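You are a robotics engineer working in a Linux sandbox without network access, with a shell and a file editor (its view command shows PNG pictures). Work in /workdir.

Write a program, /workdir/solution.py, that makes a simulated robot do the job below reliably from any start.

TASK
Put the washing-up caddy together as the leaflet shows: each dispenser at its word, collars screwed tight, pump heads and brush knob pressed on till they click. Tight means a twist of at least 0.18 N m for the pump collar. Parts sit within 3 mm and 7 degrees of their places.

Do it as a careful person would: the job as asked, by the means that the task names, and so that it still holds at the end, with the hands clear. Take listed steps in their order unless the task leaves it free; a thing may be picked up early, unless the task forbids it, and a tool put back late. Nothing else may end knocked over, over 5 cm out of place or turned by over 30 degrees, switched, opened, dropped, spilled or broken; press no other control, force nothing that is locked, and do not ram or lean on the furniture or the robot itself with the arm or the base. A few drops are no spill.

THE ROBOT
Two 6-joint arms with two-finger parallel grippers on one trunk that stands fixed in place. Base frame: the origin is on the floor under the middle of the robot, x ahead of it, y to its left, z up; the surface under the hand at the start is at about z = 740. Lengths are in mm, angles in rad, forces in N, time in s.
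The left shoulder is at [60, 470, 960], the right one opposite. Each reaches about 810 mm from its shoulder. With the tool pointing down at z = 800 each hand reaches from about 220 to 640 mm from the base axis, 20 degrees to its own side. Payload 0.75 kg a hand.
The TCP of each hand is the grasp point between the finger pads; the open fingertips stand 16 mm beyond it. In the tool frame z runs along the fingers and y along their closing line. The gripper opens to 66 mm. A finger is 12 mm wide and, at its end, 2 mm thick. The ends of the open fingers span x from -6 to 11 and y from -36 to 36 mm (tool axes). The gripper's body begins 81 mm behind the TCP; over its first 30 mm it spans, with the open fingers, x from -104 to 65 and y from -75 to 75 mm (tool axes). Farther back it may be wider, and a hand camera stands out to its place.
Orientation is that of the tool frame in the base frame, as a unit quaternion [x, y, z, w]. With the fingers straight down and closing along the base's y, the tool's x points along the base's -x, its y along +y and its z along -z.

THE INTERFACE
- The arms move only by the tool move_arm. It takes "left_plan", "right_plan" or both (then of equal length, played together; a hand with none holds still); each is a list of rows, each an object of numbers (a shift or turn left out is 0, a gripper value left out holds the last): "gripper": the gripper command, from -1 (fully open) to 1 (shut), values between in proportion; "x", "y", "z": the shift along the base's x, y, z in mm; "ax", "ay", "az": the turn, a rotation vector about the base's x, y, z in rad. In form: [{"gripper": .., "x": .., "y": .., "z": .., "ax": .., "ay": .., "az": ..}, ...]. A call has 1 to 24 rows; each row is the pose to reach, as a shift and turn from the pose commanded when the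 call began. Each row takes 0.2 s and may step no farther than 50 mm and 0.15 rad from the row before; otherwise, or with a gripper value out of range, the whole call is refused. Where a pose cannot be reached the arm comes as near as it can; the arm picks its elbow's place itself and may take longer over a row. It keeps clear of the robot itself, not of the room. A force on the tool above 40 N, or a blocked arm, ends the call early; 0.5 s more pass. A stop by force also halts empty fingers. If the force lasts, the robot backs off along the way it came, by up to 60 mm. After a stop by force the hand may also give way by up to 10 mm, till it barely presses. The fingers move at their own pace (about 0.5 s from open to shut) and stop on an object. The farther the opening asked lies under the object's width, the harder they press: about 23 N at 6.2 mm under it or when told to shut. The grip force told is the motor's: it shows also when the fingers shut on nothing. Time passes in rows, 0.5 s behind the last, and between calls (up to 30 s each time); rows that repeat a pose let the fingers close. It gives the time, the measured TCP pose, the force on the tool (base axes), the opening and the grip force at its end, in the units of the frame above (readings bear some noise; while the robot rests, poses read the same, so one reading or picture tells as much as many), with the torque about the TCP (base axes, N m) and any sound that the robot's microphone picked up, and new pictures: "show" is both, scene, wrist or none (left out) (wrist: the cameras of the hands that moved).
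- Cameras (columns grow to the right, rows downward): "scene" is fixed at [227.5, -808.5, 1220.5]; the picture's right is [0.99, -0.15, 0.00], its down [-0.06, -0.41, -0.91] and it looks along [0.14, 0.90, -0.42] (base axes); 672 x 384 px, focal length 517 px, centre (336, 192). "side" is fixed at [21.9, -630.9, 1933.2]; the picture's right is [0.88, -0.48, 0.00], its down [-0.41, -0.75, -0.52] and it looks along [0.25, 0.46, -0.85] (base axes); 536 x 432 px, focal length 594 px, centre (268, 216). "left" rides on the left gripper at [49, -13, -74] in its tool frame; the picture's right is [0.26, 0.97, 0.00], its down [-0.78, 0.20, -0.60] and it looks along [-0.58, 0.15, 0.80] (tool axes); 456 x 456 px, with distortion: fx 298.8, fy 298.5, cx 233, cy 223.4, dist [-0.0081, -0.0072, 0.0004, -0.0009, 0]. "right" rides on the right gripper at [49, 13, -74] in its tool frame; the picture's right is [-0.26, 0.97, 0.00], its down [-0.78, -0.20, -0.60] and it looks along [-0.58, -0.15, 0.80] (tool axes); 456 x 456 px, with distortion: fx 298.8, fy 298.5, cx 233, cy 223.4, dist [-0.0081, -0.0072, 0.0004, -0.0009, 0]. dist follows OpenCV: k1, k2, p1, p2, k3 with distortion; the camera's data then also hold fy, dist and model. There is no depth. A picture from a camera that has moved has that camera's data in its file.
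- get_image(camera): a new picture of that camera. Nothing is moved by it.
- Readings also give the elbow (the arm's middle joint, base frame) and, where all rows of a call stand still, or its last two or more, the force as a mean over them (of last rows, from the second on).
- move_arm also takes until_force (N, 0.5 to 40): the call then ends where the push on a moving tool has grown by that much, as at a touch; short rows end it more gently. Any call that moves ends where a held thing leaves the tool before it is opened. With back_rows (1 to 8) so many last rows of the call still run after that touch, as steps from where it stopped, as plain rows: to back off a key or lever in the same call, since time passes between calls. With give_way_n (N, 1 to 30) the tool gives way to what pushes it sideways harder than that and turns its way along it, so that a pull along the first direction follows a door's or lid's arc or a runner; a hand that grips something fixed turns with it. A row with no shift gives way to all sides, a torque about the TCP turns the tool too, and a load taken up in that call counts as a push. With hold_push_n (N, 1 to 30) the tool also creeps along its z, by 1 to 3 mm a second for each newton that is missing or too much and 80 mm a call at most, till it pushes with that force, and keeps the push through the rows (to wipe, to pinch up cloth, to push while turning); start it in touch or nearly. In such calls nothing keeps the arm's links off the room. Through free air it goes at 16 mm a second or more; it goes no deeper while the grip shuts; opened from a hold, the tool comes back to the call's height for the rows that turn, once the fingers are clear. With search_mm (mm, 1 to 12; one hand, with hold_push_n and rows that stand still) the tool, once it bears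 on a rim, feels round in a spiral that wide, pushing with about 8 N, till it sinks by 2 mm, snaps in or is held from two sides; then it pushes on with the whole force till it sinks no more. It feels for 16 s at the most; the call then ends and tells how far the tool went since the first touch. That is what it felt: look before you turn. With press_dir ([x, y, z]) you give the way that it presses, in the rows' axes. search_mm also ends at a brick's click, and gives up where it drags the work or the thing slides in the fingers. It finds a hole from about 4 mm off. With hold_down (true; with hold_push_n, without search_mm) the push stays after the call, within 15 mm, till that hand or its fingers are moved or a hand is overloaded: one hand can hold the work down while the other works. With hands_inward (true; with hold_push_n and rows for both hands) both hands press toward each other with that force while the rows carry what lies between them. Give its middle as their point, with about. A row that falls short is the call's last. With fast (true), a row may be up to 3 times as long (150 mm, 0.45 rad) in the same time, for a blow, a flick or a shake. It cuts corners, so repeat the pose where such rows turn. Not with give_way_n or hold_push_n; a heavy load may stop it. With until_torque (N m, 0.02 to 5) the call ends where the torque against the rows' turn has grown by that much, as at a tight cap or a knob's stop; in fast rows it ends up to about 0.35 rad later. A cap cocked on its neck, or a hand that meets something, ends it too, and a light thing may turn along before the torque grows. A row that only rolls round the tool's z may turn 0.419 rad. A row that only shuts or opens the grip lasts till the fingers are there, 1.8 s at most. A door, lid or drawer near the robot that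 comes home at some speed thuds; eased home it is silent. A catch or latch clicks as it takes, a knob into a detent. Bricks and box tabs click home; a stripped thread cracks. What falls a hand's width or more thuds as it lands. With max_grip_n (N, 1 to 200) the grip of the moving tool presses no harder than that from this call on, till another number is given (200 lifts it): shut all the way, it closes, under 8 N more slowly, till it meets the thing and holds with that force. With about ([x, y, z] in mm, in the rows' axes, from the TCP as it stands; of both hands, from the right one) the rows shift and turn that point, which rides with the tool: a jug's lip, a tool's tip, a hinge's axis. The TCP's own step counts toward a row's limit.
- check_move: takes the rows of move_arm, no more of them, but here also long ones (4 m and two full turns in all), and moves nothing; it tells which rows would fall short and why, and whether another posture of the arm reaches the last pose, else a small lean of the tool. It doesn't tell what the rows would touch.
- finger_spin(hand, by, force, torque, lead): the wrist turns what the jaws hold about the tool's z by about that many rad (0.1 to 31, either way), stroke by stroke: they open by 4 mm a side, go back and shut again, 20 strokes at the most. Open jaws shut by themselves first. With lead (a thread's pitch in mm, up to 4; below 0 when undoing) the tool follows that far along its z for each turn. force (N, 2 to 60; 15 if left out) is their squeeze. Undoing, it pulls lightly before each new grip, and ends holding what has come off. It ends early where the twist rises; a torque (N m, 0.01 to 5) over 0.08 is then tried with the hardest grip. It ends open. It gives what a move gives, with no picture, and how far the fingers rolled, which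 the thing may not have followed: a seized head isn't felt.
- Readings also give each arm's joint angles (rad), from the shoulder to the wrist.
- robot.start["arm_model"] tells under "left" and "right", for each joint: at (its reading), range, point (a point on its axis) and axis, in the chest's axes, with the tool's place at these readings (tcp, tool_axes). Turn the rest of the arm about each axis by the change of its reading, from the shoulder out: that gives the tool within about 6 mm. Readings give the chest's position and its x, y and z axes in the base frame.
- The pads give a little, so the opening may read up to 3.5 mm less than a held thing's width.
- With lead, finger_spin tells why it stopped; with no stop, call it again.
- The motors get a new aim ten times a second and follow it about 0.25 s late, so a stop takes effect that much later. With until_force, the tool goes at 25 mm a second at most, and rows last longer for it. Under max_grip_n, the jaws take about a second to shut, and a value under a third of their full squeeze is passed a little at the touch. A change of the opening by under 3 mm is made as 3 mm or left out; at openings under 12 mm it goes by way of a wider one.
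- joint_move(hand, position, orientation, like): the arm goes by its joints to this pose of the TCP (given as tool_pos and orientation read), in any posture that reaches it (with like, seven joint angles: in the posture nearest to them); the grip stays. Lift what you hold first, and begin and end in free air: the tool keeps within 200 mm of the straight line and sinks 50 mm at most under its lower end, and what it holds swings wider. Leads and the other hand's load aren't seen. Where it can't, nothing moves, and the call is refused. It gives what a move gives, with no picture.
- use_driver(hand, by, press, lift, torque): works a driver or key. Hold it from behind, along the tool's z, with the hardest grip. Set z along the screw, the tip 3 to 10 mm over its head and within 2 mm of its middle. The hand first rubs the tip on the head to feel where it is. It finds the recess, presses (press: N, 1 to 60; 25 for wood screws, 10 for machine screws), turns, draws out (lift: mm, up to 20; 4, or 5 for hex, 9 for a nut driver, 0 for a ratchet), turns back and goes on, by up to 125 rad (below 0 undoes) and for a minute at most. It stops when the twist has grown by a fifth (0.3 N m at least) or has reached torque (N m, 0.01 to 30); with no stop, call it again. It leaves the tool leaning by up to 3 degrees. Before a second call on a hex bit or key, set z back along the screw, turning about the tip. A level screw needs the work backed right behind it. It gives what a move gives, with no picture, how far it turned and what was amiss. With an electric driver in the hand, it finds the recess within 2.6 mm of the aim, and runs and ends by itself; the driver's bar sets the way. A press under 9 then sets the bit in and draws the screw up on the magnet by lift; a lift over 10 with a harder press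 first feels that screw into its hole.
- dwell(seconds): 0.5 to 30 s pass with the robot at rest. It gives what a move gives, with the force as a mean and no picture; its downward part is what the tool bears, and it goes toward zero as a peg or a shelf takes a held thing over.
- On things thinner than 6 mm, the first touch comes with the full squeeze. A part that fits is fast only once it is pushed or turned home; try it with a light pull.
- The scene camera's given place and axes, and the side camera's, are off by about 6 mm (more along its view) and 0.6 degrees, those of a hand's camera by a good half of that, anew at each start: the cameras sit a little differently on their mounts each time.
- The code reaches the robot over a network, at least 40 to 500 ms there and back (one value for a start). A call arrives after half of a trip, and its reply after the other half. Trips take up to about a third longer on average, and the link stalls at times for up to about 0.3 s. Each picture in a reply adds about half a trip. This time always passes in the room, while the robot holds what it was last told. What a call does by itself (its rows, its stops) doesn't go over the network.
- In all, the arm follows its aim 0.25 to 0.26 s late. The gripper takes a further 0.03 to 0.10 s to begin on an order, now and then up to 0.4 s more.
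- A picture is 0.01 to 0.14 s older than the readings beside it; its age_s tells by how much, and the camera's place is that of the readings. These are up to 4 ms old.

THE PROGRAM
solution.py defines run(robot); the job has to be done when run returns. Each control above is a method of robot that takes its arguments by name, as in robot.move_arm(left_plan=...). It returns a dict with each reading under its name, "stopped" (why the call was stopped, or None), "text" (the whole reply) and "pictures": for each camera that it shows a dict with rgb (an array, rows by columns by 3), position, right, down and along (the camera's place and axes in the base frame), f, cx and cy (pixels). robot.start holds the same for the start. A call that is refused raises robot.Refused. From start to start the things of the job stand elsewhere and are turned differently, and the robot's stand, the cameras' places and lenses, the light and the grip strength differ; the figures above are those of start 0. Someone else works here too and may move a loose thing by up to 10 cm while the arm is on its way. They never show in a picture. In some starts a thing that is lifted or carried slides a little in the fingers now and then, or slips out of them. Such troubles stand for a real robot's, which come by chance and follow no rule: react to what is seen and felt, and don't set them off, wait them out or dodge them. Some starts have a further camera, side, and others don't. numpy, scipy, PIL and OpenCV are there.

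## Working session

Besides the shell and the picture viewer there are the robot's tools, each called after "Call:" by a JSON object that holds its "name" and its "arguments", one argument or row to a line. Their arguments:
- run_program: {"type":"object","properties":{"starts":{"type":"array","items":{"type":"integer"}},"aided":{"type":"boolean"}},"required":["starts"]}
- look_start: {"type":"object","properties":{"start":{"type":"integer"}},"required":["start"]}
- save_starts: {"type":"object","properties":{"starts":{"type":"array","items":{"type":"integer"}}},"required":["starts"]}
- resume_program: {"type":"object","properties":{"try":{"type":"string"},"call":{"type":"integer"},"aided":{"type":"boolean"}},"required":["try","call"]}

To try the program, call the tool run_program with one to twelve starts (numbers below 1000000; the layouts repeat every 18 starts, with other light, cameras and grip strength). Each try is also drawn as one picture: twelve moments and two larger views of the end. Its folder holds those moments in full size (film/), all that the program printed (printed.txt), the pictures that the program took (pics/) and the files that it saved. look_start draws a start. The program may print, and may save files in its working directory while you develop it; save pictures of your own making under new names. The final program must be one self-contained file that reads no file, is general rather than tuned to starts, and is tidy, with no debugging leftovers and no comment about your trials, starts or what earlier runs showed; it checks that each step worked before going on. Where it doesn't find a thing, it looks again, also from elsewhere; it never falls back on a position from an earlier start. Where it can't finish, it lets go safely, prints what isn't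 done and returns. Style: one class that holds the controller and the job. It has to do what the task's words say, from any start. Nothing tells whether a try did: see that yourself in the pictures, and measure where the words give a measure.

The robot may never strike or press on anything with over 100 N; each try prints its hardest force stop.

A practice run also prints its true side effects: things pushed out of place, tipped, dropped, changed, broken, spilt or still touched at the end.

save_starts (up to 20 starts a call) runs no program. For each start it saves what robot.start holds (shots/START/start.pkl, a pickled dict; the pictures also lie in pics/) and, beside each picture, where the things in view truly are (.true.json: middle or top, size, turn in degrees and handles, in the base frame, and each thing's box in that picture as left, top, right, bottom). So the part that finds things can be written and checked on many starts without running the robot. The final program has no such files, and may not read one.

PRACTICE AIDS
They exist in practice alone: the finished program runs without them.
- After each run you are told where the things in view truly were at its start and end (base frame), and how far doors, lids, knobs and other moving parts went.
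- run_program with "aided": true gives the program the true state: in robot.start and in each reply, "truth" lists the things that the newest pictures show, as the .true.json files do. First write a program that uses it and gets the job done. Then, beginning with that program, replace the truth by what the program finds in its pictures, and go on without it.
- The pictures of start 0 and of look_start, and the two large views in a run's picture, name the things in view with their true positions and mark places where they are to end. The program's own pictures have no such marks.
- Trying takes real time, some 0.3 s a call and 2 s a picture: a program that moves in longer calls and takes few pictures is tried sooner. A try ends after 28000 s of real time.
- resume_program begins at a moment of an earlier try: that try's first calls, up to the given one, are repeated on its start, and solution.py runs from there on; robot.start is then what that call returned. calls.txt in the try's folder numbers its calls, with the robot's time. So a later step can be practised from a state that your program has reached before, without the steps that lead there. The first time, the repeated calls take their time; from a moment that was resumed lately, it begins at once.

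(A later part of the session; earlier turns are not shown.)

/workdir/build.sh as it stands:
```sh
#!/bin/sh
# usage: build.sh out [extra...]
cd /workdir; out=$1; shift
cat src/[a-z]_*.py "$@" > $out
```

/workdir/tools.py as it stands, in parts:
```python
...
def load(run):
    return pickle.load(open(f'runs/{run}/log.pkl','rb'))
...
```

```bash
cd /workdir; grep -n "" runs/034_start5/log.txt | grep -v "refused" | sed -n 1,140p | cut -c1-200; cat off.py | head -60
```

```text
1: snap 4 left
2: snap 6 left
3: snap 9 left
4: snap 11 left
5: snap 13 left
6: snap 16 left
7: snap 18 left
8: snap 22 right
9: snap 25 right
10: snap 28 right
11: snap 30 right
12: snap 32 right
13: snap 35 right
14: snap 37 right
15:base 0.55
16:leaflet 0.6
17:pump block 0.5
18:DISH dispenser 0.46
19:HANDS dispenser 0.57
20:soap 0.51
21:brush 0.44
22:knob 0.5
23:grid 0.44
24:dish 0.58
25:pumice 0.52
26:first head 0.58
27:second head 0.55
28:first collar 0.41
29:second collar 0.37
30:== survey call 37 t=79.2 cpu=25
31:== room call 37 t=79.2 cpu=29
32:plan DISH dispenser right 1.5 tilt 35 slant [ 0.  0. -0.] spot None relay False
33: snap 40 right
34:  see DISH dispenser [0.69] [94] [ 1.12 -0.12  0.02 -0.15  0.16 -0.32]
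35: snap 42 right
36:  see DISH dispenser [0.72] [129] [ 0.2  -0.12  0.1   0.01  0.1  -0.  ]
37:  grasp miss [-0.65  0.15 -2.36  0.2  -0.05 -0.3 ]
38:  width 22.4 24 32.9
39: snap 46 right
40:  see DISH dispenser [0.69] [141] [-0.38  0.06 -0.09 -0.14  0.38  0.13]
41:  easiest 0.7529637244935151
42:DROP DISH dispenser [359.95 145.49 813.36] row 4 of 25
43:MISHAP the DISH dispenser has slipped out
44:== search DISH dispenser call 51 t=133.5 cpu=29
45: snap 55 left
46: snap 58 left
47: snap 60 left
48: snap 62 left
49: snap 65 left
50:  trials DISH dispenser [(0.05, -41, 90), (0.04, -44, 90), (0.05, -45, 88), (0.04, -47, 90), (0.04, -48, 90)] [433.87  69.58 783.05]
51: snap 67 left
52: snap 69 left
53: snap 72 left
54: snap 74 left
55: snap 76 left
56:  trials DISH dispenser [(0.05, -68, 96), (0.05, -68, 90), (0.05, -69, 90), (0.04, -74, 90), (0.04, -75, 80)] [439.87  72.58 785.95]
57:DISH dispenser 0.05
58: snap 80 left
59: snap 82 left
60: snap 85 left
61: snap 87 left
62: snap 89 left
63: snap 92 left
64: snap 94 left
65: snap 96 left
66: snap 99 left
67: snap 101 left
68: snap 106 right
69: snap 109 right
70: snap 111 right
71: snap 113 right
72: snap 115 right
73: snap 118 right
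74: snap 120 right
75: snap 122 right
76: snap 125 right
77: snap 127 right
78:  trials DISH dispenser [(0.51, 134, 89), (0.5, 132, 89), (0.4, 93, 88), (0.4, 92, 88), (0.35, 70, 89)] [230.16 106.01 765.6 ]
79: snap 132 left
80: snap 134 left
81: snap 136 left
82: snap 138 left
83: snap 141 left
84:  trials DISH dispenser [(0.4, 96, 90), (0.4, 96, 90), (0.39, 92, 90), (0.31, 61, 88), (0.31, 60, 88)] [229.99 105.47 765.8 ]
85:DISH dispenser 0.4
86:FOUND DISH dispenser [230.16 105.32 765.88] lean 90 parent None {('dish soap dispenser', 230.0, 106.0, 765.0, 90)}
87:plan DISH dispenser left 1.6 tilt 90 slant [0. 0. 0.] spot None relay True
88: snap 143 left
89:  see DISH dispenser [0.75] [101] [ 0.86 -1.51  0.06 -0.59 -0.11 -0.15]
90: snap 145 left
91:  see DISH dispenser [0.79] [122] [ 1.07  0.26  0.53  0.08 -0.14  0.07]
92:  grasp miss [  1.45  -0.21 -47.43   0.01   0.17   0.04]
93:  width 0.0 50 25.8
94:MISHAP the DISH dispenser is not between the fingers
95:== search DISH dispenser call 152 t=442.7 cpu=173
96: snap 155 left
97: snap 157 left
98: snap 159 left
99: snap 161 left
100: snap 163 left
101:  trials DISH dispenser [(0.44, 109, 89), (0.44, 108, 91), (0.44, 107, 89), (0.44, 106, 90), (0.34, 71, 89)] [230.06 105.51 765.56]
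102:DISH dispenser 0.44
103:FOUND DISH dispenser [230.15 105.49 765.59] lean 90 parent None {('dish soap dispenser', 230.0, 106.0, 765.0, 90)}
104:plan DISH dispenser left 1.6 tilt 90 slant [0. 0. 0.] spot None relay True
105: snap 165 left
106:  see DISH dispenser [0.74] [100] [ 1.37 -1.28  0.28 -0.34 -0.02 -0.16]
107: snap 167 left
108:  see DISH dispenser [0.82] [126] [0.43 0.36 0.62 0.11 0.   0.04]
109:  grasp miss [ 11.72 -10.07 -57.96   2.77   3.13  -0.15]
110:  width 0.0 50 23.2
111:MISHAP the DISH dispenser is not between the fingers
112:== search DISH dispenser call 174 t=514.0 cpu=206
113: snap 176 left
114: snap 178 left
115: snap 180 left
116: snap 182 left
117: snap 184 left
118:  trials DISH dispenser [(0.44, 99, 89), (0.44, 99, 90), (0.42, 96, 89), (0.42, 95, 89), (0.42, 93, 90)] [230.04 105.59 765.61]
119:DISH dispenser 0.44
120:FOUND DISH dispenser [230.09 105.58 765.63] lean 90 parent None {('dish soap dispenser', 230.0, 106.0, 765.0, 90)}
121:plan DISH dispenser left 1.6 tilt 90 slant [0. 0. 0.] spot None relay True
122: snap 186 left
123:  see DISH dispenser [0.8] [102] [ 0.67 -1.05 -0.06 -0.07  0.05 -0.05]
124: snap 188 left
125:  see DISH dispenser [0.72] [132] [ 0.17  0.24  0.24 -0.04 -0.13  0.05]
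126:  grasp miss [ 40.3  -41.13 -72.61   9.82  10.93   0.33]
127:  width 0.0 50 26.0
128:MISHAP the DISH dispenser is not between the fingers
129:== search DISH dispenser call 195 t=589.2 cpu=240
130: snap 197 left
131: snap 199 left
132: snap 201 left
133: snap 203 left
134: snap 205 left
135:  trials DISH dispenser [(0.45, 96, 90), (0.44, 94, 90), (0.44, 93, 89), (0.38, 70, 91), (0.34, 62, 87)] [230.16 105.57 765.42]
136:DISH dispenser 0.45
137:FOUND DISH dispenser [230.18 105.55 765.44] lean 90 parent None {('dish soap dispenser', 230.0, 106.0, 765.0, 90)}
138:plan DISH dispenser left 1.6 tilt 90 slant [0. 0. 0.] spot None relay True
139: snap 207 left
140:  see DISH dispenser [0.77] [90] [ 0.24 -0.62  0.11  0.14 -0.05  0.54]
import numpy as np, cv2, os, time, importlib, sys, tools
os.system('./build.sh job.py')
from job import *
np.set_printoptions(suppress=True,linewidth=200,precision=2)
def setup(run,tags=('survey',),cls=None):
    L=tools.load(run)
    J=(cls or CaddyJob)(Record(start=L[0]))
    V=[]
    for r in L[1:]:
        for c,p in (r.get('pictures') or {}).items():
            if c in HANDS and (tags is None or r['tag'].startswith(tags)):
                v=make_view(p,c,read_joints(c,r),r[c+'_grip_width']); v.rgb=p['rgb']; v.tag=r['tag']; V.append(v)
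    T={}
    for r in L:
        for t in r.get('truth') or []: T.setdefault((t['name'],tuple(t['centre'])),t)
    return J,V,list(T.values())
def overlay(J,v,k=2,extra=()):
    im=cv2.resize(v.rgb,None,fx=k,fy=k,interpolation=cv2.INTER_CUBIC)
    sc=J.screens(v)+list(extra)
    for it in sc:
        for p in trace(v,*it,sc,3).pixels: cv2.circle(im,tuple(np.round(((p+.5)*k-.5)*16).astype(int)),12,(255,0,255),-1,cv2.LINE_AA,4)
    return im
KN={'caddy base':'base','dish soap dispenser':'bottle','hand soap dispenser':'bottle','soap pump':'pump','pump collar':'collar','pump head':'head','drain grid':'grid','pumice block':'bar','laundry soap bar':'bar','brush dish':'dish','brush head':'brush','brush knob':'knob','pump block':'block'}
def tframe(t):
    f=pose([*t['centre'][:2],TABLE],[0,0,np.radians(t['yaw'])])
    if t['name']=='pump head': f=f@pose([0,12,0])
    if t['name']=='soap pump': f=raised(f,t['foot_top_z'][1]-37-TABLE)
    return f
import glob
def replies(run):
    L=tools.load(run); F=[f for f in sorted(glob.glob(f'runs/{run}/pics/*.png')) if not os.path.basename(f).startswith('000')]
    k=0
    for r in L[1:]:
        for c,p in r['pictures'].items():
            assert F[k].endswith(c+'.png'),(F[k],c); p['file']=F[k]; k+=1
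    return L
def viewof(r,c):
    p=r['pictures'][c]; rgb=tools.rd(p['file']); v=make_view(dict(p,rgb=rgb),c,read_joints(c,r),r[c+'_grip_width']); v.rgb=rgb; return v
def survey_views(run,cls=None):
    L=replies(run); J=(cls or CaddyJob)(Record(start=L[0]))
    V=[viewof(r,c) for r in L[1:] for c in r['pictures']][:14]
    V=[V[i+k] for i in range(7) for k in (0,7)]
    T={}
    for r in L[:32]:
        for t in r.get('truth') or []: T.setdefault((t['name'],tuple(t['centre'])),t)
    return J,V,list(T.values())
def gauge(J,T):
    P=[];Q=[]
    for n,p in J.parts.items():
        ts=[tframe(t)[:3,3] for t in T if KN.get(t['name'])==PARTS[n][0]]
        if ts and p.found:
            x=J.place(p)[:3,3]; t=min(ts,key=lambda t:length(t-x))
            if length(t-x)<25: P.append(x[0]+1j*x[1]); Q.append(t[0]+1j*t[1])
    P,Q=np.array(P),np.array(Q); r=((Q-Q.mean())*np.conj(P-P.mean())).sum(); r/=abs(r); t=Q.mean()-r*P.mean()
    return pose([t.real,t.imag,0],[0,0,np.angle(r)])
LEAF={0:(664,-23,4),1:(626,111,0),10:(683,89,1),11:(667,-112,0),14:(721,122,3),16:(725,-6,-3),2:(635,10,-1),3:(678,-74,0),4:(638,22,3),5:(632,-85,-2),6:(680,-103,0),8:(680,-34,2),9:(687,17,0),7:(652,20,0),12:(682,10,0),17:(680,160,3),13:(670,0,0),15:(670,0,0)}
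TN={'caddy base':['base'],'dish soap dispenser':['DISH dispenser'],'hand soap dispenser':['HANDS dispenser'],'soap pump':['first pump','second pump'],'pump collar':['first collar','second collar'],'pump head':['first head','second head'],'drain grid':['grid'],'pumice block':['pumice'],'laundry soap bar':['soap'],'brush dish':['dish'],'brush head':['brush'],'brush knob':['knob'],'pump block':['pump block']}
def ideal(s,cls=None):
    J=(cls or CaddyJob)(Record(start=tools.start(s)))
    T=tools.truth(s)
```

```bash
cd /workdir; cat src/h_handle.py
```

```text
    # ------------------------------------------------------------ handling

    def pass_to(self, part, parent, frame=None):
        """Lets a part ride on another parent from now on."""
        frame = inverse(self.place(parent)) @ self.place(part) if frame is None else frame
        self.settle(part, frame, parent, [0.5, 0.5, 0.5, 0.008, 0.008, 0.008])

    def close_on(self, hand, part, width):
        self.grip(hand, 0)
        self.note("  width", self.arms[hand].opening, width, self.reading[hand + "_grip_force"])
        if not max(width - 4.5, 0.5) < self.arms[hand].opening < width + 3:
            part.upset = True
            raise Missing(part, "is not between the fingers")

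    def straddle(self, part, hand, opening, goal):
        """Brings the open fingers round a part, after two looks on the way. The goal follows the part."""
        alone = not self.holder(part)
        way = UP if alone and way_up(self.place(part)) is UP else -goal()[:3, 2]
        depth = ((carry(self.place(part), part.kind.skin) - goal()[:3, 3]) @ way).max() + 21
        self.stir(part, 1.5)
        self.travel(hand, pose(way * (depth + (40 if alone else 90))) @ goal(), min(opening, 66), alone)
        self.look(hand, part)
        self.glide(hand, pose(way * depth) @ goal())
        self.look(hand, part)
        self.home_in(hand, pose(way * depth) @ goal())
        self.glide(hand, goal(), 12, free=False)
        self.note("  grasp miss", untwist(inverse(goal()) @ self.place(self.tools[hand])) * [1, 1, 1, 57, 57, 57])

    def seize(self, part, plan):
        hand, tool = plan.hand, self.tools[plan.hand]
        self.straddle(part, hand, plan.width + self.finger_play(part), lambda: self.place(part) @ plan.meet)
        self.close_on(hand, part, plan.width)
        miss = untwist(inverse(self.place(part) @ plan.meet) @ self.place(tool)) * [1, 0, 1, 0, 1, 0]
        self.pass_to(part, tool, inverse(plan.grasp @ twist(miss)))
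        self.stir(part, 1)
        part.width = plan.width

    def pick(self, part, plan):
        lift = self.lift_of(part)
        self.seize(part, plan)
        self.glide(plan.hand, raised(self.place(self.tools[plan.hand]), lift), 15)
        self.look(plan.hand)

    def let_go(self, hand, parent, play):
        """Opens the fingers and draws the hand up, clear of what it held."""
        part, tool = self.held(hand), self.tools[hand]
        self.pass_to(part, parent)
        self.grip(hand, min(part.width + play, 66))
        top = carry(self.place(part), part.kind.skin)[:, 2].max()
        self.glide(hand, raised(self.place(tool), top + 25 - self.place(tool)[2, 3]), 15)

    def set_down(self, hand, spot):
        """Puts the load on the table; if it is not upright, it has to be found anew."""
        part = self.held(hand)
        self.travel(hand, raised(spot, 20) @ inverse(part.frame))
        with suppress(Missing):
            self.look(hand)
        self.home_in(hand, raised(spot, 20) @ inverse(part.frame), 4)
        with suppress(Mishap):
            self.glide(hand, raised(spot, -2) @ inverse(part.frame), 8, free=False)
        self.note("  down", untwist(inverse(spot) @ self.place(part)) * [1, 1, 1, 57, 57, 57])
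        self.let_go(hand, None, 14)
        part.found, part.upset = stands(spot), part.upset or not stands(spot)
        if part.found:
            self.put_at(part, upright(part.frame), 2)
            self.look(hand, part)

    def put_aside(self, hand, step):
        """Stands the load where it is best taken anew, and tells whether that could be done."""
        part, options = self.held(hand), []
        if part.name in HOLES:
            hole = HOLES[part.name]
            if self.burden(hand, hole, self.seats(hole)).min() == np.inf:
                return False
            self.insert(hand, hole, self.easiest(hand, hole))
            self.lodge(part, part.parent, hole.seat)
            return True
        for spot, onward in self.detours(step, self.seat_costs(step)):
            costs = onward + self.costs(hand, part, spot @ NOTCHES @ inverse(part.frame), part.width + 14, 25)
            options.append((costs.min(), spot @ NOTCHES[costs.argmin()]))
        cost, spot = min(options, key=lambda option: option[0], default=(np.inf, None))
        if cost < np.inf:
            self.set_down(hand, spot)
        return cost < np.inf

    def lay_down(self, hand):
        """Lays the load on a free spot, as nearly upright as the hand can."""
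        part, options = self.held(hand), []
        frames = (NOTCHES[:, None] @ pointing([0, 0, 0], 0, np.linspace(-0.7, 1.1, 13))).reshape(-1, 4, 4) @ part.frame
        lowest = carry(frames, part.kind.skin)[..., 2].min(1)
        frames = pose(-np.c_[carry(frames, part.kind.shape.middle[None])[:, 0, :2], lowest]) @ frames
        for spot in self.spots(part, ()):
            costs = self.costs(hand, part, spot @ frames @ inverse(part.frame), part.width + 14, 25) + 6 * lean(frames)
            costs[self.clearance(carry(spot @ frames, part.kind.skin), np.zeros(1), part) < 4] = np.inf
            options.append((costs.min(), spot @ frames[costs.argmin()]))
        cost, spot = min(options, key=lambda option: option[0], default=(np.inf, None))
        if cost == np.inf:
            raise Mishap("there is no place to put down the " + part.name)
        self.set_down(hand, spot)

    def lower(self, hand):
        """Lets the load straight down till it is about to touch something, and lets go of it there."""
        arm, load, drops = self.arms[hand], self.held(hand), np.arange(0, 600, 3)
        points, padding = self.hand_points(hand, arm.joints, arm.opening, load)
        room = self.clearance(points - drops[:, None, None] * UP, padding, load)
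        self.glide(hand, raised(self.place(self.tools[hand]), -drops[np.argmax(room < 5)]), 10, free=False)
        self.let_go(hand, None, 14)

    def hand_over(self, giver, step):
        """Passes the load to the other hand, and tells whether that could be done."""
        part, taker = self.held(giver), OTHER[giver]
        given = Record(hand=giver, grasp=inverse(part.frame), width=part.width)
        taken = self.plan_meeting(part, given, self.seat_costs(step))
        self.note("  meeting", round(taken.cost, 1), taken.spot is not None and (taken.spot[:3, 3], (taken.spot @ given.grasp)[:3, 2], (taken.spot @ taken.grasp)[:3, 2]), taken.grasp[:3, 2])
        if taken.cost == np.inf:
            return False
        self.travel(giver, taken.spot @ given.grasp)
        self.look(giver)
        self.seize(part, taken)
        self.grip(giver, min(given.width + 14, 66))
        self.glide(giver, self.place(self.tools[giver]) @ pose([0, 0, -100]))
        self.park(giver)
        self.look(taker)
        return True

    # ------------------------------------------------------------ joining

    def offset(self, step, seat):
        """How far a step's part is from a seat on its host."""
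        return untwist(inverse(self.place(self.parts[step.host]) @ seat) @ self.place(self.parts[step.part]))

    def over(self, step, seat, height):
        """The tool's pose that holds a step's part so high over a seat."""
        return self.place(self.parts[step.host]) @ raised(seat, height) @ inverse(self.parts[step.part].frame)

    def burden(self, hand, step, seats):
        """The costs of taking the load, as it is held, to these turns of its seat."""
        opening = self.held(hand).width + step.play
        return self.costs(hand, self.held(hand), self.over(step, seats, 0), opening, step.mouths[0][0] + 20)

    def easiest(self, hand, step):
        """Of the turns on the seat that look alike, the one that suits the present grasp best."""
        self.note("  easiest", self.burden(hand, step, self.seats(step)).min())
        return self.seats(step)[self.burden(hand, step, self.seats(step)).argmin()]

    def thread(self, hand, step, seat, height, level):
        """Lowers the load into a mouth. While it lands on the rim, it looks anew and aims a little differently."""
        part, host, arm = self.parts[step.part], self.parts[step.host], self.arms[hand]
        for attempt in range(8):
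            self.glide(hand, self.over(step, seat, height + 5), 10)
            for _ in range(3):
                self.look(hand, host)
                if self.burden(hand, step, seat[None]) == np.inf:
                    raise Mishap(f"the {part.name} has slid too far in the fingers")
                self.note("  off", (self.offset(step, seat) - [0, 0, height + 5, 0, 0, 0]) * [1, 1, 1, 57, 57, 57])
                if not self.home_in(hand, self.over(step, seat, height + 5)):
                    break
            aside = 0.7 * np.sqrt(max(attempt - 1, 0)) * np.array([np.cos(2.4 * attempt), np.sin(2.4 * attempt), 0])
            goal, point = pose(aside) @ self.over(step, seat, height - 1), carry(part.frame, [0, 0, level])
            last, reach = self.trim(hand, goal, point), length(self.place(part)[:2, 3] - SHOULDER[hand][:2])
            moves = [lambda: self.follow(hand, [arm.joints + [0, last + 6 / reach, 0, 0, 0, 0]], 5, free=False),
                     lambda: self.push(hand, 2), lambda: self.scrub(hand, goal, point)]
            for move in moves + [lambda: self.push(hand, 6)] * (step.finish == "press"):
                move()
                self.note("  entered", attempt, (self.offset(step, seat) - [0, 0, height, 0, 0, 0]) * [1, 1, 1, 57, 57, 57])
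                if self.offset(step, seat)[2] < height - 3:
                    return
        raise Mishap(f"the {part.name} does not go in")

    def press(self, hand):
        """Pushes the load straight down, harder and harder, till it clicks."""
        part, aim = self.held(hand), self.arms[hand].aim
        for _ in range(9):
            self.note("  press", part.clicked, np.array(self.reading[hand + "_force"]))
            if part.clicked:
                break
            self.push(hand, 4)
        self.play(hand, [aim], 6)
        if not part.clicked:
            raise Mishap(f"the {part.name} did not click")

    def leave(self, hand, step, seat):
        """Lets go of the load on its seat, and looks how it sits."""
        part, host = self.parts[step.part], self.parts[step.host]
        self.let_go(hand, host, step.play)
        self.pass_to(part, host, step.seat if part.clicked else part.frame @ inverse(seat) @ step.seat)
        self.stir(part, 1.5)
        self.look(hand, part)

    def centre(self, hand, step, seat):
        """Sets down a load that has room in its seat, anew till it stands in the middle."""
        for _ in range(4):
            self.thread(hand, step, seat, 5, 0)
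            self.look(hand, self.parts[step.host])
            self.note("  centred", self.offset(step, seat) * [1, 1, 1, 57, 57, 57])
            if length(self.offset(step, seat)[:2]) < 1.6:
                break

    def insert(self, hand, step, seat):
        """Brings the load to its seat and leaves it there."""
        part, host = self.parts[step.part], self.parts[step.host]
        for node in self.lineage(host):
            self.stir(node, 1)
        self.travel(hand, self.over(step, seat, step.mouths[0][0] + 30))
        self.look(hand, host)
        for mouth in step.mouths:
            self.thread(hand, step, seat, *mouth)
        if step.finish == "centre":
            self.centre(hand, step, seat)
        else:
            self.glide(hand, self.over(step, seat, -3), 8, free=False)
            self.note("  seated", self.offset(step, seat) * [1, 1, 1, 57, 57, 57])
            if step.finish == "press":
                self.press(hand)
            else:
                self.look(hand, host)
                self.note("  seen", self.offset(step, seat) * [1, 1, 1, 57, 57, 57])
        if self.offset(step, seat)[2] > 4 and not part.clicked:
            raise Mishap(f"the {part.name} does not go down")
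        self.leave(hand, step, seat)

    def straighten(self, step):
        """Turns a head that has clicked on askew, without lifting it."""
        part = self.parts[step.part]
        plan = self.cheapest(part, self.pick_costs(part) + self.seat_costs(step))
        self.seize(part, plan)
        self.look(plan.hand, self.parts[step.host])
        self.glide(plan.hand, self.over(step, step.seat, 0), 6, free=False)
        self.leave(plan.hand, step, step.seat)

    def in_place(self, step):
        """Whether a step's part was last seen on its seat."""
        part = self.parts[step.part]
        if part.parent is not self.parts[step.host]:
            return False
        off = self.offset(step, step.seat if part.rest is None else part.rest)
        self.note("  in place?", part.name, off * [1, 1, 1, 57, 57, 57])
        seated = part.clicked or length(off[:3]) < 2.8 and length(off[3:5]) < 0.1
        return seated and (part.kind.turns == ROUND or abs(off[5]) < 0.1)

    def screw(self, step):
        """Turns a collar down, in long strokes and at last in small steps, till it keeps up a firm twist."""
        collar = self.parts[step.part]
        plan = self.plan_strokes(collar)
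        hand, turn, firm = plan.hand, plan.sweep, 0

        def round_it(angle, height=0):
            return pose(self.place(collar)[:3, 3] + [0, 0, height]) @ spin(2, angle) @ plan.grasp

        def swing(start, end, height):
            arc = np.linspace(start, end, int(abs(end - start) / 0.2) + 2)[1:]
            self.follow(hand, [self.posture(hand, round_it(angle, height)) for angle in arc], free=not height)

        self.straddle(collar, hand, plan.width + 10, lambda: round_it(plan.sweep))
        for stroke in range(int(8 * np.pi / plan.sweep)):
            self.home_in(hand, round_it(plan.sweep))
            self.close_on(hand, collar, plan.width)
            turn, firm = plan.sweep, 0
            while turn > 0.01 and firm < 3:
                by = min(max((collar.rest[2, 3] - SNUG_AT) * 2 * np.pi / PITCH, 0.1), turn)
                sunk = min(by * PITCH / 2 / np.pi, collar.rest[2, 3] - TIGHT_AT)
                collar.rest, collar.frame = raised(collar.rest, -sunk), raised(collar.frame, -sunk)
                swing(turn, turn - by, -2.5)
                felt = -np.dot(self.reading[hand + "_wrist_torque"], self.place(self.tools[hand])[:3, 2])
                turn, firm = turn - by, firm + sum(felt > FIRM) if felt > FIRM[0] else 0
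                self.note("  stroke", stroke, round(np.degrees(plan.sweep * (stroke + 1) - turn)), round(felt, 2), self.arms[hand].opening, collar.frame[:3, 3])
            self.grip(hand, plan.width + 10)
            if firm >= 3:
                break
            swing(turn, plan.sweep, 0)
            if stroke % 2:
                self.look(hand, collar)
        self.glide(hand, raised(self.place(self.tools[hand]), 25), 12)
        self.loosen(collar, [0.5, 0.5, 2, 0, 0, 0])
        self.look(hand, collar)
        self.note("  screwed", firm, collar.frame[:3, 3], "bottle", untwist(inverse(collar.parent.parent.rest) @ collar.parent.parent.frame) * [1, 1, 1, 57, 57, 57])
        if firm < 3 or collar.frame[2, 3] > TIGHT_AT + 1.5:
            raise Mishap(f"the {collar.name} is not tight")

    # ------------------------------------------------------------ the job

    def survey(self):
        """Looks over the table, from a little elsewhere each time, till all things are found."""
        for shift in ([0, 0, 0], [30, 50, 10], [-30, -40, 30]):
            if self.take_stock(self.tour(HANDS, SURVEY, shift)):
                return
        raise Mishap("not found: " + ", ".join(part.name for part in self.parts.values() if not part.found))

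    def get_rid(self, hand):
        if not self.put_aside(hand, STEP_OF[self.held(hand).name]):
            self.lay_down(hand)

    def make_room(self):
        """Sets aside one part that would be out of reach at its turn; tells whether there is no such part left."""
        for hand in HANDS:
            if self.held(hand):
                self.get_rid(hand)
                return False
        step, shunned = self.in_the_way()
        if step:
            self.fetch(step, self.plan(step, True, shunned))
        return step is None

    def fetch(self, step, plan):
        part = self.parts[step.part]
        self.note("plan", part.name, plan.hand, round(plan.cost, 1), "tilt", round(np.degrees(np.arctan2(-plan.grasp[2, 0], -plan.grasp[2, 2]))), "slant", untwist(inverse(plan.grasp) @ plan.meet)[3:] * 57, "spot", None if plan.spot is None else plan.spot[:2, 3], "relay", plan.relay)
        self.pick(part, plan)
        if plan.spot is not None:
            self.set_down(plan.hand, plan.spot)
        elif plan.relay:
            self.hand_over(plan.hand, step)

    def advance(self, step):
        """Does the next thing that a step needs; tells whether the step is done."""
        part = self.parts[step.part]
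        hand = self.holder(part)
        if hand:
            if self.burden(hand, step, self.seats(step)).min() < np.inf:
                self.insert(hand, step, self.easiest(hand, step))
            elif not (self.put_aside(hand, step) or self.hand_over(hand, step)):
                self.lay_down(hand)
        elif part.rest is not None and part.parent is self.parts[step.host]:
            if step.finish == "screw":
                self.screw(step)
            self.done.add(step.part)
        elif self.in_place(step):
            self.lodge(part, part.parent, step.seat)
        elif part.clicked:
            self.straighten(step)
        else:
            self.fetch(step, self.plan(step))
        return step.part in self.done

    def recover(self, mishap):
        """Backs the hand off after a mishap, and notes what has gone astray."""
        missing = mishap.part if isinstance(mishap, Missing) else None
        for hand in HANDS:
            load = self.held(hand)
            if self.lost(hand):
                self.pass_to(load, None)
                load.found, load.clicked, load.upset = False, False, True
            elif load and load.clicked:
                self.leave(hand, STEP_OF[load.name], STEP_OF[load.name].seat)
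        if missing and not self.holder(missing):
            missing.found = False
        hand = self.busy
        if hand and hand not in self.parked:
            tool, meeting = self.place(self.tools[hand]), OTHER[hand] not in self.parked
            if not self.held(hand) and self.reading[hand + "_grip_force"] > 3:
                self.grip(hand, min(self.arms[hand].opening + 12, 66))
            if meeting or tool[2, 3] < TABLE + 300:
                self.glide(hand, tool @ pose([0, 0, -80]) if meeting else raised(tool, 40), 12)

    def start_over(self, hand):
        """Lays down a load that may lie otherwise in the fingers than is believed, so as to find it anew."""
        part = self.held(hand)
        self.lay_down(hand)
        self.pass_to(part, None)
        part.found, part.upset = False, True

    def persist(self, action, *arguments):
        """Repeats an action till it tells that it is done, and recovers from mishaps on the way."""
        trouble, mishaps = None, 0
        for _ in range(30):
            try:
                if trouble:
                    self.recover(trouble)
                    for hand in HANDS:
                        if self.held(hand) and (self.held(hand).upset or mishaps > 3):
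                            self.start_over(hand)
                trouble = None
                for part in self.parts.values():
                    if not part.found:
                        self.search(part)
                if action(*arguments):
                    return
            except Mishap as mishap:
                self.note("MISHAP", mishap)
                trouble, mishaps = mishap, mishaps + 1
                if mishaps > 7 or isinstance(mishap, Gone):
                    raise
        raise Mishap("no headway")

    def inspect(self):
        """Looks over the caddy from several sides; turns back a head that is askew, and notes what is astray."""
        base, seen = self.parts["base"], {step.part: [] for step in STEPS}
        for view in self.circle(self.place(base)[:3, 3]):
            self.recognise(view, base, self.riders(base))
            for name, verdicts in seen.items():
                verdicts.append(self.recognise(view, self.parts[name], self.riders(self.parts[name]), (0.2,)))
        self.note("inspect", seen)
        for step in STEPS:
            part = self.parts[step.part]
            if seen[step.part].count(False) > 1 and not any(seen[step.part]):
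                self.done.remove(step.part)
            elif part.clicked and not self.in_place(step):
                self.done.remove(step.part)
                part.rest = None
                self.persist(self.advance, step)
        return True

    def work(self):
        self.survey()
        self.persist(self.make_room)
        for step in STEPS:
            self.persist(self.advance, step)
        self.persist(self.inspect)

    def withdraw(self):
        """Sets down what is still held, and takes the hands away."""
        with suppress(Mishap):
            self.recover(None)
        for hand in sorted(HANDS, key=lambda hand: hand != self.busy):
            for way in (self.get_rid, self.lay_down, self.lower):
                with suppress(Mishap):
                    if self.held(hand):
                        way(hand)
            with suppress(Mishap):
                self.park(hand)

    def report(self):
        left = [step.part for step in STEPS if step.part not in self.done]
        print("Not in place: " + ", ".join(left) if left else "The caddy is put together.")
```

```bash
cd /workdir; cat tools.py | head -40; cat dev.py; cat > t37.py <<'E'
import tools, numpy as np
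np.set_printoptions(suppress=True,linewidth=200,precision=2)
L=tools.load('034_start5')
print(len(L))
for i in range(140,156):
    r=L[i]
    print(i, r.get('tag'), r.get('stopped'))
    print('   ', r['text'][:700].replace('\n',' | '))
E
python t37.py
```

```text
import numpy as np, cv2, json, pickle, glob, os
from PIL import Image
def mont(ims, cols, out, scale=1):
    ims=[cv2.resize(i,None,fx=scale,fy=scale,interpolation=cv2.INTER_CUBIC if scale>1 else cv2.INTER_AREA) for i in ims]
    h=max(i.shape[0] for i in ims); w=max(i.shape[1] for i in ims)
    rows=(len(ims)+cols-1)//cols
    M=np.zeros((rows*h,cols*w,3),np.uint8)
    for k,i in enumerate(ims):
        r,c=divmod(k,cols); M[r*h:r*h+i.shape[0],c*w:c*w+i.shape[1]]=i
    Image.fromarray(M).save(out)
def rd(p): return np.array(Image.open(p).convert('RGB'))
def truth(s):
    T={}
    for p in glob.glob(f'shots/{s}/pics/000_*.true.json'):
        for t in json.load(open(p))['things']:
            T.setdefault((t['name'],tuple(t['centre'])),t)
    return [T[k] for k in sorted(T)]
def ray(c,u,v):
    d=np.array(c['right'])*(u-c['cx'])/c['f']+np.array(c['down'])*(v-c['cy'])/c['f']+np.array(c['along'])
    return np.array(c['position']),d/np.linalg.norm(d)
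def tri(rs):
    A=np.zeros((3,3));b=np.zeros(3)
    for o,d in rs:
        M=np.eye(3)-np.outer(d,d);A+=M;b+=M@o
    return np.linalg.solve(A,b)
def onz(c,u,v,z):
    o,d=ray(c,u,v); return o+d*(z-o[2])/d[2]
def start(s): return pickle.load(open(f'shots/{s}/start.pkl','rb'))
def load(run):
    return pickle.load(open(f'runs/{run}/log.pkl','rb'))
def pics(run,tag=None):
    out=[]
    for i,r in enumerate(load(run)):
        for c,p in (r.get('pictures') or {}).items():
            if c in('left','right') and (tag is None or r['tag'].startswith(tag)): out.append((i,c,p,r))
    return out


import pickle, time, traceback, os, sys, zlib, base64
np.set_printoptions(suppress=True, linewidth=220, precision=2)
LOG = open("log.txt", "a", buffering=1)
DEG = np.array([1, 1, 1, 57.3, 57.3, 57.3])
def log(*w): print(*w, file=LOG)
class Proxy:
    def __init__(s, robot, n=0):
        s.robot, s.start, s.Refused, s.calls, s.n = robot, robot.start, robot.Refused, [], n
        s.keep('start', {}, robot.start)
    def keep(s, name, kw, r):
        d = dict(r); d['call'] = (name, kw); d['wall'] = time.time(); d['cpu'] = time.process_time(); d['n'] = s.n
        d['pictures'] = {c: {k: v for k, v in p.items() if k != 'rgb'} for c, p in (r.get('pictures') or {}).items()}
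        s.calls.append(d)
        extra = [l for l in r.get('text', '').split('\n') if not l.startswith(('left', 'right', 'chest', 'clock', 'stop'))]
        if extra and name != 'start' or r.get('stopped'): log('  !!', s.n, name, r.get('stopped'), extra)
    def __getattr__(s, name):
        def call(**kw):
            r = getattr(s.robot, name)(**kw); s.n += 1; s.keep(name, kw, r); return r
        return call
def dump_state(J):
    nodes = []
    for n in J.nodes:
        d = {k: v for k, v in vars(n).items() if k not in ('kind', 'parent', 'slot', 'tint')}
        d['parent'] = J.nodes.index(n.parent) if n.parent else None
        nodes.append(d)
    rest = {k: v for k, v in vars(J).items() if k in ('busy', 'parked', 'work_area', 'spread', 'done', 'memo', 'bumps', 'flanks')}
    return zlib.compress(pickle.dumps((nodes, rest, getattr(J.robot, 'n', 0))))
def load_state(J, blob):
    nodes, rest, n = pickle.loads(zlib.decompress(blob))
    for node, d in zip(J.nodes, nodes):
        vars(node).update(d); node.parent = J.nodes[d['parent']] if d['parent'] is not None else None
    vars(J).update(rest)
    return n
class DevJob(CaddyJob):
    def note(self, *w): log(*w)
    def snap(self, hand):
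        v = CaddyJob.snap(self, hand)
        os.makedirs('st', exist_ok=True); open(f'st/{self.robot.n}.pkl', 'wb').write(dump_state(self))
        log(f' snap {self.robot.n} {hand}')
        return v
    def send(self, hand, aims, opening=None, **options):
        r = CaddyJob.send(self, hand, aims, opening, **options)
        self.robot.calls[-1]['aim'] = np.array(aims[-1]); self.robot.calls[-1]['hand'] = hand
        return r
    def follow(self, hand, postures, pace=45, opening=None, free=True):
        q0 = self.arms[hand].joints
        out = CaddyJob.follow(self, hand, postures, pace, opening, free)
        q = self.arms[hand].joints
        self.robot.calls[-1]['follow'] = (q0, postures[-1], q, free)
        if VERBOSE: log(f'   f{self.robot.n} step', np.round(1000 * (postures[-1] - q0)).astype(int), 'err', np.round(1000 * (q - postures[-1]), 1), (forward(hand, q) - forward(hand, postures[-1]))[:3, 3])
        return out
    def checkpoint(self, name):
        os.makedirs('ck', exist_ok=True); open(f'ck/{self.robot.n}.pkl', 'wb').write(dump_state(self))
        log(f'== {name} call {self.robot.n} t={self.reading["clock"]} cpu={time.process_time():.0f}')
VERBOSE = False
RESUME = None
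def begin(robot):
    P = Proxy(robot)
    global RESUME
    if RESUME:
        RESUME = RESUME[min(RESUME, key=lambda c: abs(c - robot.start['clock']))]
        first = pickle.loads(zlib.decompress(base64.b64decode(RESUME[1])))
        P.start = first
        J = DevJob(P); P.n = load_state(J, base64.b64decode(RESUME[0])); J.reading = robot.start
    else:
        J = DevJob(P)
    return J
def run(robot):
    J = begin(robot)
    try:
        experiment(J)
    except Exception:
        log(traceback.format_exc()); print(traceback.format_exc()[-130:])
    pickle.dump(J.robot.calls, open('log.pkl', 'wb'))
336
140 None None
    clock: 390.7 | left_tool_pos: [142.4, 108.3, 910.9] | left_orientation: [-0.025, 1.0, 0.013, -0.005] | left_force: [-1.0, 5.2, -1.0] | left_wrist_torque: [0.06, 0.07, 0.0] | left_grip_width: 66.1 | left_grip_force: 0.1 | left_joint angles: [1.344, 0.168, 0.0, 1.871, 0.007, 1.129, 1.391] | left_elbow: [85.0, 364.0, 1246.1] | right_tool_pos: [482.0, -559.5, 1042.2] | right_orientation: [0.009, 1.0, 0.005, 0.016] | right_force: [-0.8, 0.2, -0.4] | right_wrist_torque: [-0.05, 0.05, -0.01] | right_grip_width: 65.7 | right_grip_force: 0.0 | right_joint angles: [-0.216, 0.227, 0.0, 1.333, 0.017, 1.552, -0.201] | right_elbow: [183.1, -497.1, 1239.3] | left joints allow a turn about the tool's z of: [4.363, -1.571] | chest position: [-
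141 None None
    clock: 391.8 | left_tool_pos: [142.4, 108.0, 911.1] | left_orientation: [-0.025, 1.0, 0.012, -0.005] | left_force: [-0.8, 4.9, -0.9] | left_mean force: [-1.0, 5.64, -0.76] | left_wrist_torque: [0.07, 0.07, 0.02] | left_grip_width: 66.1 | left_grip_force: 0.1 | left_joint angles: [1.344, 0.168, 0.0, 1.871, 0.005, 1.129, 1.391] | left_elbow: [85.0, 364.0, 1246.1] | right_tool_pos: [482.0, -559.5, 1042.2] | right_orientation: [0.009, 1.0, 0.005, 0.017] | right_force: [-1.5, -0.2, 0.0] | right_mean force: [-0.86, 0.32, -0.42] | right_wrist_torque: [-0.04, 0.02, -0.02] | right_grip_width: 65.7 | right_grip_force: 0.0 | right_joint angles: [-0.216, 0.227, 0.0, 1.333, 0.017, 1.552, -0.201] | right_elbow: [183.1, -497.1, 1239.3] | left 
142 None None
    clock: 426.6 | left_tool_pos: [220.9, 83.0, 854.8] | left_orientation: [0.825, 0.565, -0.004, -0.016] | left_force: [-0.3, -1.7, 3.7] | left_wrist_torque: [0.21, 0.1, 0.03] | left_grip_width: 60.0 | left_grip_force: 0.1 | left_joint angles: [1.171, 0.398, 0.0, 1.733, 0.016, 1.044, -0.778] | left_elbow: [127.2, 311.9, 1214.0] | right_tool_pos: [482.2, -559.7, 1042.5] | right_orientation: [0.009, 1.0, 0.006, 0.017] | right_force: [-0.4, -0.3, -0.1] | right_wrist_torque: [-0.01, -0.02, -0.03] | right_grip_width: 65.7 | right_grip_force: 0.0 | right_joint angles: [-0.218, 0.227, 0.0, 1.332, 0.017, 1.552, -0.201] | right_elbow: [183.1, -497.1, 1239.3] | left joints allow a turn about the tool's z of: [2.269, -3.84] | chest position
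143 None None
    clock: 427.7 | left_tool_pos: [220.7, 83.4, 854.1] | left_orientation: [0.825, 0.565, -0.004, -0.016] | left_force: [1.0, -2.0, 3.5] | left_mean force: [0.71, -1.89, 3.35] | left_wrist_torque: [0.24, 0.1, 0.06] | left_grip_width: 60.0 | left_grip_force: 0.0 | left_joint angles: [1.169, 0.398, 0.0, 1.735, 0.016, 1.042, -0.778] | left_elbow: [127.2, 312.1, 1213.0] | right_tool_pos: [482.2, -559.7, 1042.5] | right_orientation: [0.009, 1.0, 0.006, 0.017] | right_force: [-0.4, 1.1, 0.5] | right_mean force: [-0.3, -0.14, -0.26] | right_wrist_torque: [-0.05, 0.0, -0.02] | right_grip_width: 65.7 | right_grip_force: 0.0 | right_joint angles: [-0.218, 0.227, 0.0, 1.332, 0.017, 1.552, -0.201] | right_elbow: [183.1, -497.1, 1239.3] | left j
144 None None
    clock: 429.4 | left_tool_pos: [221.8, 84.2, 821.0] | left_orientation: [0.823, 0.567, -0.003, -0.015] | left_force: [0.5, -1.6, 3.3] | left_wrist_torque: [0.17, 0.13, -0.01] | left_grip_width: 60.0 | left_grip_force: 0.1 | left_joint angles: [1.168, 0.457, 0.0, 1.768, 0.016, 0.946, -0.778] | left_elbow: [133.0, 299.2, 1203.1] | left hand out of reach, approached as far as the arm can: row 3 (row 3: the arm would meet the robot's body; short by 5.0 mm and 0.0 rad) | right_tool_pos: [482.2, -559.7, 1042.5] | right_orientation: [0.009, 1.0, 0.006, 0.017] | right_force: [-1.3, 0.3, 0.0] | right_wrist_torque: [-0.02, 0.02, -0.03] | right_grip_width: 65.7 | right_grip_force: 0.0 | right_joint angles: [-0.218, 0.227, 0.0, 1.332, 
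145 None None
    clock: 430.6 | left_tool_pos: [221.9, 84.3, 820.7] | left_orientation: [0.823, 0.567, -0.003, -0.015] | left_force: [0.5, -1.1, 3.8] | left_mean force: [0.5, -1.06, 3.63] | left_wrist_torque: [0.25, 0.11, 0.0] | left_grip_width: 60.0 | left_grip_force: 0.1 | left_joint angles: [1.168, 0.457, 0.0, 1.768, 0.016, 0.944, -0.778] | left_elbow: [133.0, 299.2, 1203.1] | right_tool_pos: [482.2, -559.7, 1042.5] | right_orientation: [0.009, 1.0, 0.006, 0.017] | right_force: [0.1, -0.2, 0.8] | right_mean force: [-0.57, 0.17, 0.05] | right_wrist_torque: [-0.02, 0.03, -0.02] | right_grip_width: 65.7 | right_grip_force: 0.1 | right_joint angles: [-0.218, 0.227, 0.0, 1.332, 0.017, 1.552, -0.201] | right_elbow: [183.1, -497.1, 1239.3] | left jo
146 None None
    clock: 432.2 | left_tool_pos: [221.7, 84.5, 820.5] | left_orientation: [0.824, 0.566, -0.005, -0.015] | left_force: [0.1, 0.3, 0.9] | left_wrist_torque: [-0.18, -0.13, 0.01] | left_grip_width: 59.7 | left_grip_force: 0.0 | left_joint angles: [1.166, 0.457, 0.0, 1.768, 0.019, 0.944, -0.785] | left_elbow: [133.0, 299.2, 1203.1] | left hand out of reach, approached as far as the arm can: row 3 (row 3: the arm would meet the robot's body; short by 5.0 mm and 0.0 rad) | right_tool_pos: [482.2, -559.7, 1042.5] | right_orientation: [0.009, 1.0, 0.006, 0.017] | right_force: [-0.1, -0.2, -0.2] | right_wrist_torque: [-0.02, -0.02, 0.0] | right_grip_width: 65.7 | right_grip_force: 0.0 | right_joint angles: [-0.218, 0.227, 0.0, 1.332,
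147 None None
    clock: 433.9 | left_tool_pos: [221.9, 85.9, 820.4] | left_orientation: [0.823, 0.568, -0.003, -0.017] | left_force: [1.3, -4.1, 1.3] | left_wrist_torque: [0.22, 0.13, -0.05] | left_grip_width: 60.0 | left_grip_force: 0.0 | left_joint angles: [1.166, 0.457, 0.0, 1.77, 0.014, 0.949, -0.775] | left_elbow: [133.0, 299.2, 1203.1] | right_tool_pos: [482.3, -559.7, 1042.5] | right_orientation: [0.009, 1.0, 0.006, 0.017] | right_force: [-0.4, -0.1, 0.1] | right_wrist_torque: [0.01, -0.03, -0.02] | right_grip_width: 65.7 | right_grip_force: 0.0 | right_joint angles: [-0.218, 0.227, 0.0, 1.332, 0.017, 1.553, -0.201] | right_elbow: [183.1, -497.1, 1239.3] | left joints allow a turn about the tool's z of: [2.269, 0.0] | chest position: [-
148 None None
    clock: 435.5 | left_tool_pos: [221.9, 85.9, 820.3] | left_orientation: [0.823, 0.568, -0.003, -0.017] | left_force: [0.8, 0.2, 3.0] | left_wrist_torque: [0.21, 0.21, 0.02] | left_grip_width: 60.0 | left_grip_force: 0.0 | left_joint angles: [1.166, 0.457, 0.0, 1.77, 0.014, 0.948, -0.777] | left_elbow: [133.0, 299.2, 1203.1] | right_tool_pos: [482.3, -559.7, 1042.5] | right_orientation: [0.009, 1.0, 0.006, 0.017] | right_force: [-0.4, 0.2, -0.1] | right_wrist_torque: [0.02, -0.03, 0.0] | right_grip_width: 65.7 | right_grip_force: 0.0 | right_joint angles: [-0.218, 0.227, 0.0, 1.332, 0.017, 1.553, -0.201] | right_elbow: [183.1, -497.1, 1239.3] | left joints allow a turn about the tool's z of: [2.269, 0.0] | chest position: [-0.0,
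149 None None
    clock: 437.0 | left_tool_pos: [222.0, 85.7, 820.1] | left_orientation: [0.824, 0.566, -0.003, -0.017] | left_force: [0.8, -2.6, 3.7] | left_wrist_torque: [0.23, 0.23, -0.01] | left_grip_width: 60.0 | left_grip_force: 0.1 | left_joint angles: [1.166, 0.457, 0.0, 1.77, 0.012, 0.946, -0.78] | left_elbow: [133.0, 299.2, 1203.1] | left hand out of reach, approached as far as the arm can: row 3 (row 3: the arm would meet the robot's body; short by 11.0 mm and 0.0 rad) | right_tool_pos: [482.3, -559.7, 1042.5] | right_orientation: [0.009, 1.0, 0.006, 0.017] | right_force: [-0.3, 0.5, 0.1] | right_wrist_torque: [0.02, -0.03, -0.05] | right_grip_width: 65.7 | right_grip_force: 0.1 | right_joint angles: [-0.218, 0.227, 0.0, 1.332, 0
150 None None
    clock: 438.5 | left_tool_pos: [221.5, 85.4, 819.6] | left_orientation: [0.824, 0.566, -0.005, -0.017] | left_force: [1.5, -2.2, 1.6] | left_mean force: [0.52, -0.57, 2.38] | left_wrist_torque: [0.22, 0.14, 0.01] | left_grip_width: 0.0 | left_grip_force: 25.8 | left_joint angles: [1.166, 0.457, 0.0, 1.772, 0.017, 0.944, -0.782] | left_elbow: [133.0, 299.2, 1203.1] | right_tool_pos: [482.3, -559.7, 1042.5] | right_orientation: [0.009, 1.0, 0.006, 0.017] | right_force: [-0.1, -0.6, 0.2] | right_mean force: [-0.02, 0.14, -0.15] | right_wrist_torque: [-0.03, 0.02, 0.0] | right_grip_width: 65.7 | right_grip_force: 0.1 | right_joint angles: [-0.218, 0.227, 0.0, 1.332, 0.017, 1.553, -0.201] | right_elbow: [183.1, -497.1, 1239.3] | left 
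151 None None
    clock: 439.7 | left_tool_pos: [221.5, 85.3, 819.4] | left_orientation: [0.824, 0.566, -0.004, -0.017] | left_force: [1.1, -2.8, 2.4] | left_mean force: [1.06, -2.21, 2.42] | left_wrist_torque: [0.22, 0.08, -0.03] | left_grip_width: 12.2 | left_grip_force: 0.1 | left_joint angles: [1.166, 0.459, 0.0, 1.772, 0.017, 0.942, -0.782] | left_elbow: [133.0, 299.2, 1203.1] | right_tool_pos: [482.3, -559.8, 1042.5] | right_orientation: [0.009, 1.0, 0.006, 0.017] | right_force: [0.0, -0.8, 0.1] | right_mean force: [-0.28, -0.01, -0.1] | right_wrist_torque: [-0.04, 0.0, -0.01] | right_grip_width: 65.7 | right_grip_force: 0.1 | right_joint angles: [-0.218, 0.227, 0.0, 1.332, 0.017, 1.553, -0.201] | right_elbow: [183.1, -497.1, 1239.3] | left
152 None None
    clock: 442.7 | left_tool_pos: [222.3, 84.4, 906.5] | left_orientation: [0.823, 0.568, -0.005, -0.019] | left_force: [-0.6, -0.4, -5.0] | left_wrist_torque: [-0.25, -0.09, 0.01] | left_grip_width: 12.2 | left_grip_force: 0.1 | left_joint angles: [1.164, 0.318, 0.0, 1.665, 0.017, 1.194, -0.777] | left_elbow: [118.9, 331.7, 1225.9] | right_tool_pos: [482.3, -559.8, 1042.5] | right_orientation: [0.009, 1.0, 0.006, 0.017] | right_force: [-0.9, 1.4, -0.3] | right_wrist_torque: [-0.02, 0.01, 0.02] | right_grip_width: 65.7 | right_grip_force: 0.1 | right_joint angles: [-0.218, 0.227, 0.0, 1.332, 0.017, 1.553, -0.201] | right_elbow: [183.1, -497.1, 1239.3] | left joints allow a turn about the tool's z of: [2.269, -3.84] | chest positio
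153 None None
    clock: 444.2 | left_tool_pos: [222.6, 84.4, 950.9] | left_orientation: [0.823, 0.567, -0.004, -0.023] | left_force: [-0.6, 0.7, -6.0] | left_wrist_torque: [-0.25, -0.08, 0.01] | left_grip_width: 12.2 | left_grip_force: 0.1 | left_joint angles: [1.164, 0.274, 0.0, 1.574, 0.017, 1.337, -0.777] | left_elbow: [115.1, 343.0, 1233.0] | right_tool_pos: [482.3, -559.8, 1042.5] | right_orientation: [0.009, 1.0, 0.006, 0.017] | right_force: [0.0, 0.3, -0.1] | right_wrist_torque: [-0.04, -0.05, -0.02] | right_grip_width: 65.7 | right_grip_force: 0.1 | right_joint angles: [-0.218, 0.227, 0.0, 1.332, 0.017, 1.553, -0.201] | right_elbow: [183.1, -497.1, 1239.3] | left joints allow a turn about the tool's z of: [2.269, -3.84] | chest positio
154 None None
    clock: 446.2 | left_tool_pos: [291.5, 178.6, 944.1] | left_orientation: [0.922, 0.387, -0.004, -0.023] | left_force: [6.0, -8.9, 0.8] | left_wrist_torque: [0.19, 0.13, 0.02] | left_grip_width: 66.1 | left_grip_force: 0.1 | left_joint angles: [0.902, 0.138, 0.0, 1.791, -0.005, 1.257, -1.443] | left_elbow: [122.1, 391.0, 1249.1] | right_tool_pos: [482.3, -559.8, 1042.5] | right_orientation: [0.009, 1.0, 0.006, 0.017] | right_force: [-0.9, 0.4, 0.1] | right_wrist_torque: [0.0, -0.01, -0.04] | right_grip_width: 65.7 | right_grip_force: 0.2 | right_joint angles: [-0.218, 0.229, 0.0, 1.332, 0.017, 1.553, -0.201] | right_elbow: [183.1, -497.1, 1239.3] | left joints allow a turn about the tool's z of: [1.571, -4.363] | chest position:
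155 None None
    clock: 447.2 | left_tool_pos: [291.5, 178.6, 944.0] | left_orientation: [0.922, 0.387, -0.004, -0.022] | left_force: [5.1, -6.6, -0.2] | left_mean force: [4.85, -6.42, 0.29] | left_wrist_torque: [0.2, 0.12, 0.0] | left_grip_width: 66.1 | left_grip_force: 0.0 | left_joint angles: [0.902, 0.138, 0.0, 1.792, -0.005, 1.257, -1.443] | left_elbow: [122.1, 391.0, 1249.1] | right_tool_pos: [482.3, -559.8, 1042.5] | right_orientation: [0.009, 1.0, 0.006, 0.017] | right_force: [0.2, 0.5, -0.5] | right_mean force: [-0.19, 0.19, 0.18] | right_wrist_torque: [-0.03, -0.02, 0.0] | right_grip_width: 65.7 | right_grip_force: 0.1 | right_joint angles: [-0.218, 0.229, 0.0, 1.332, 0.017, 1.553, -0.201] | right_elbow: [183.1, -497.1, 1239.3] | left 
```

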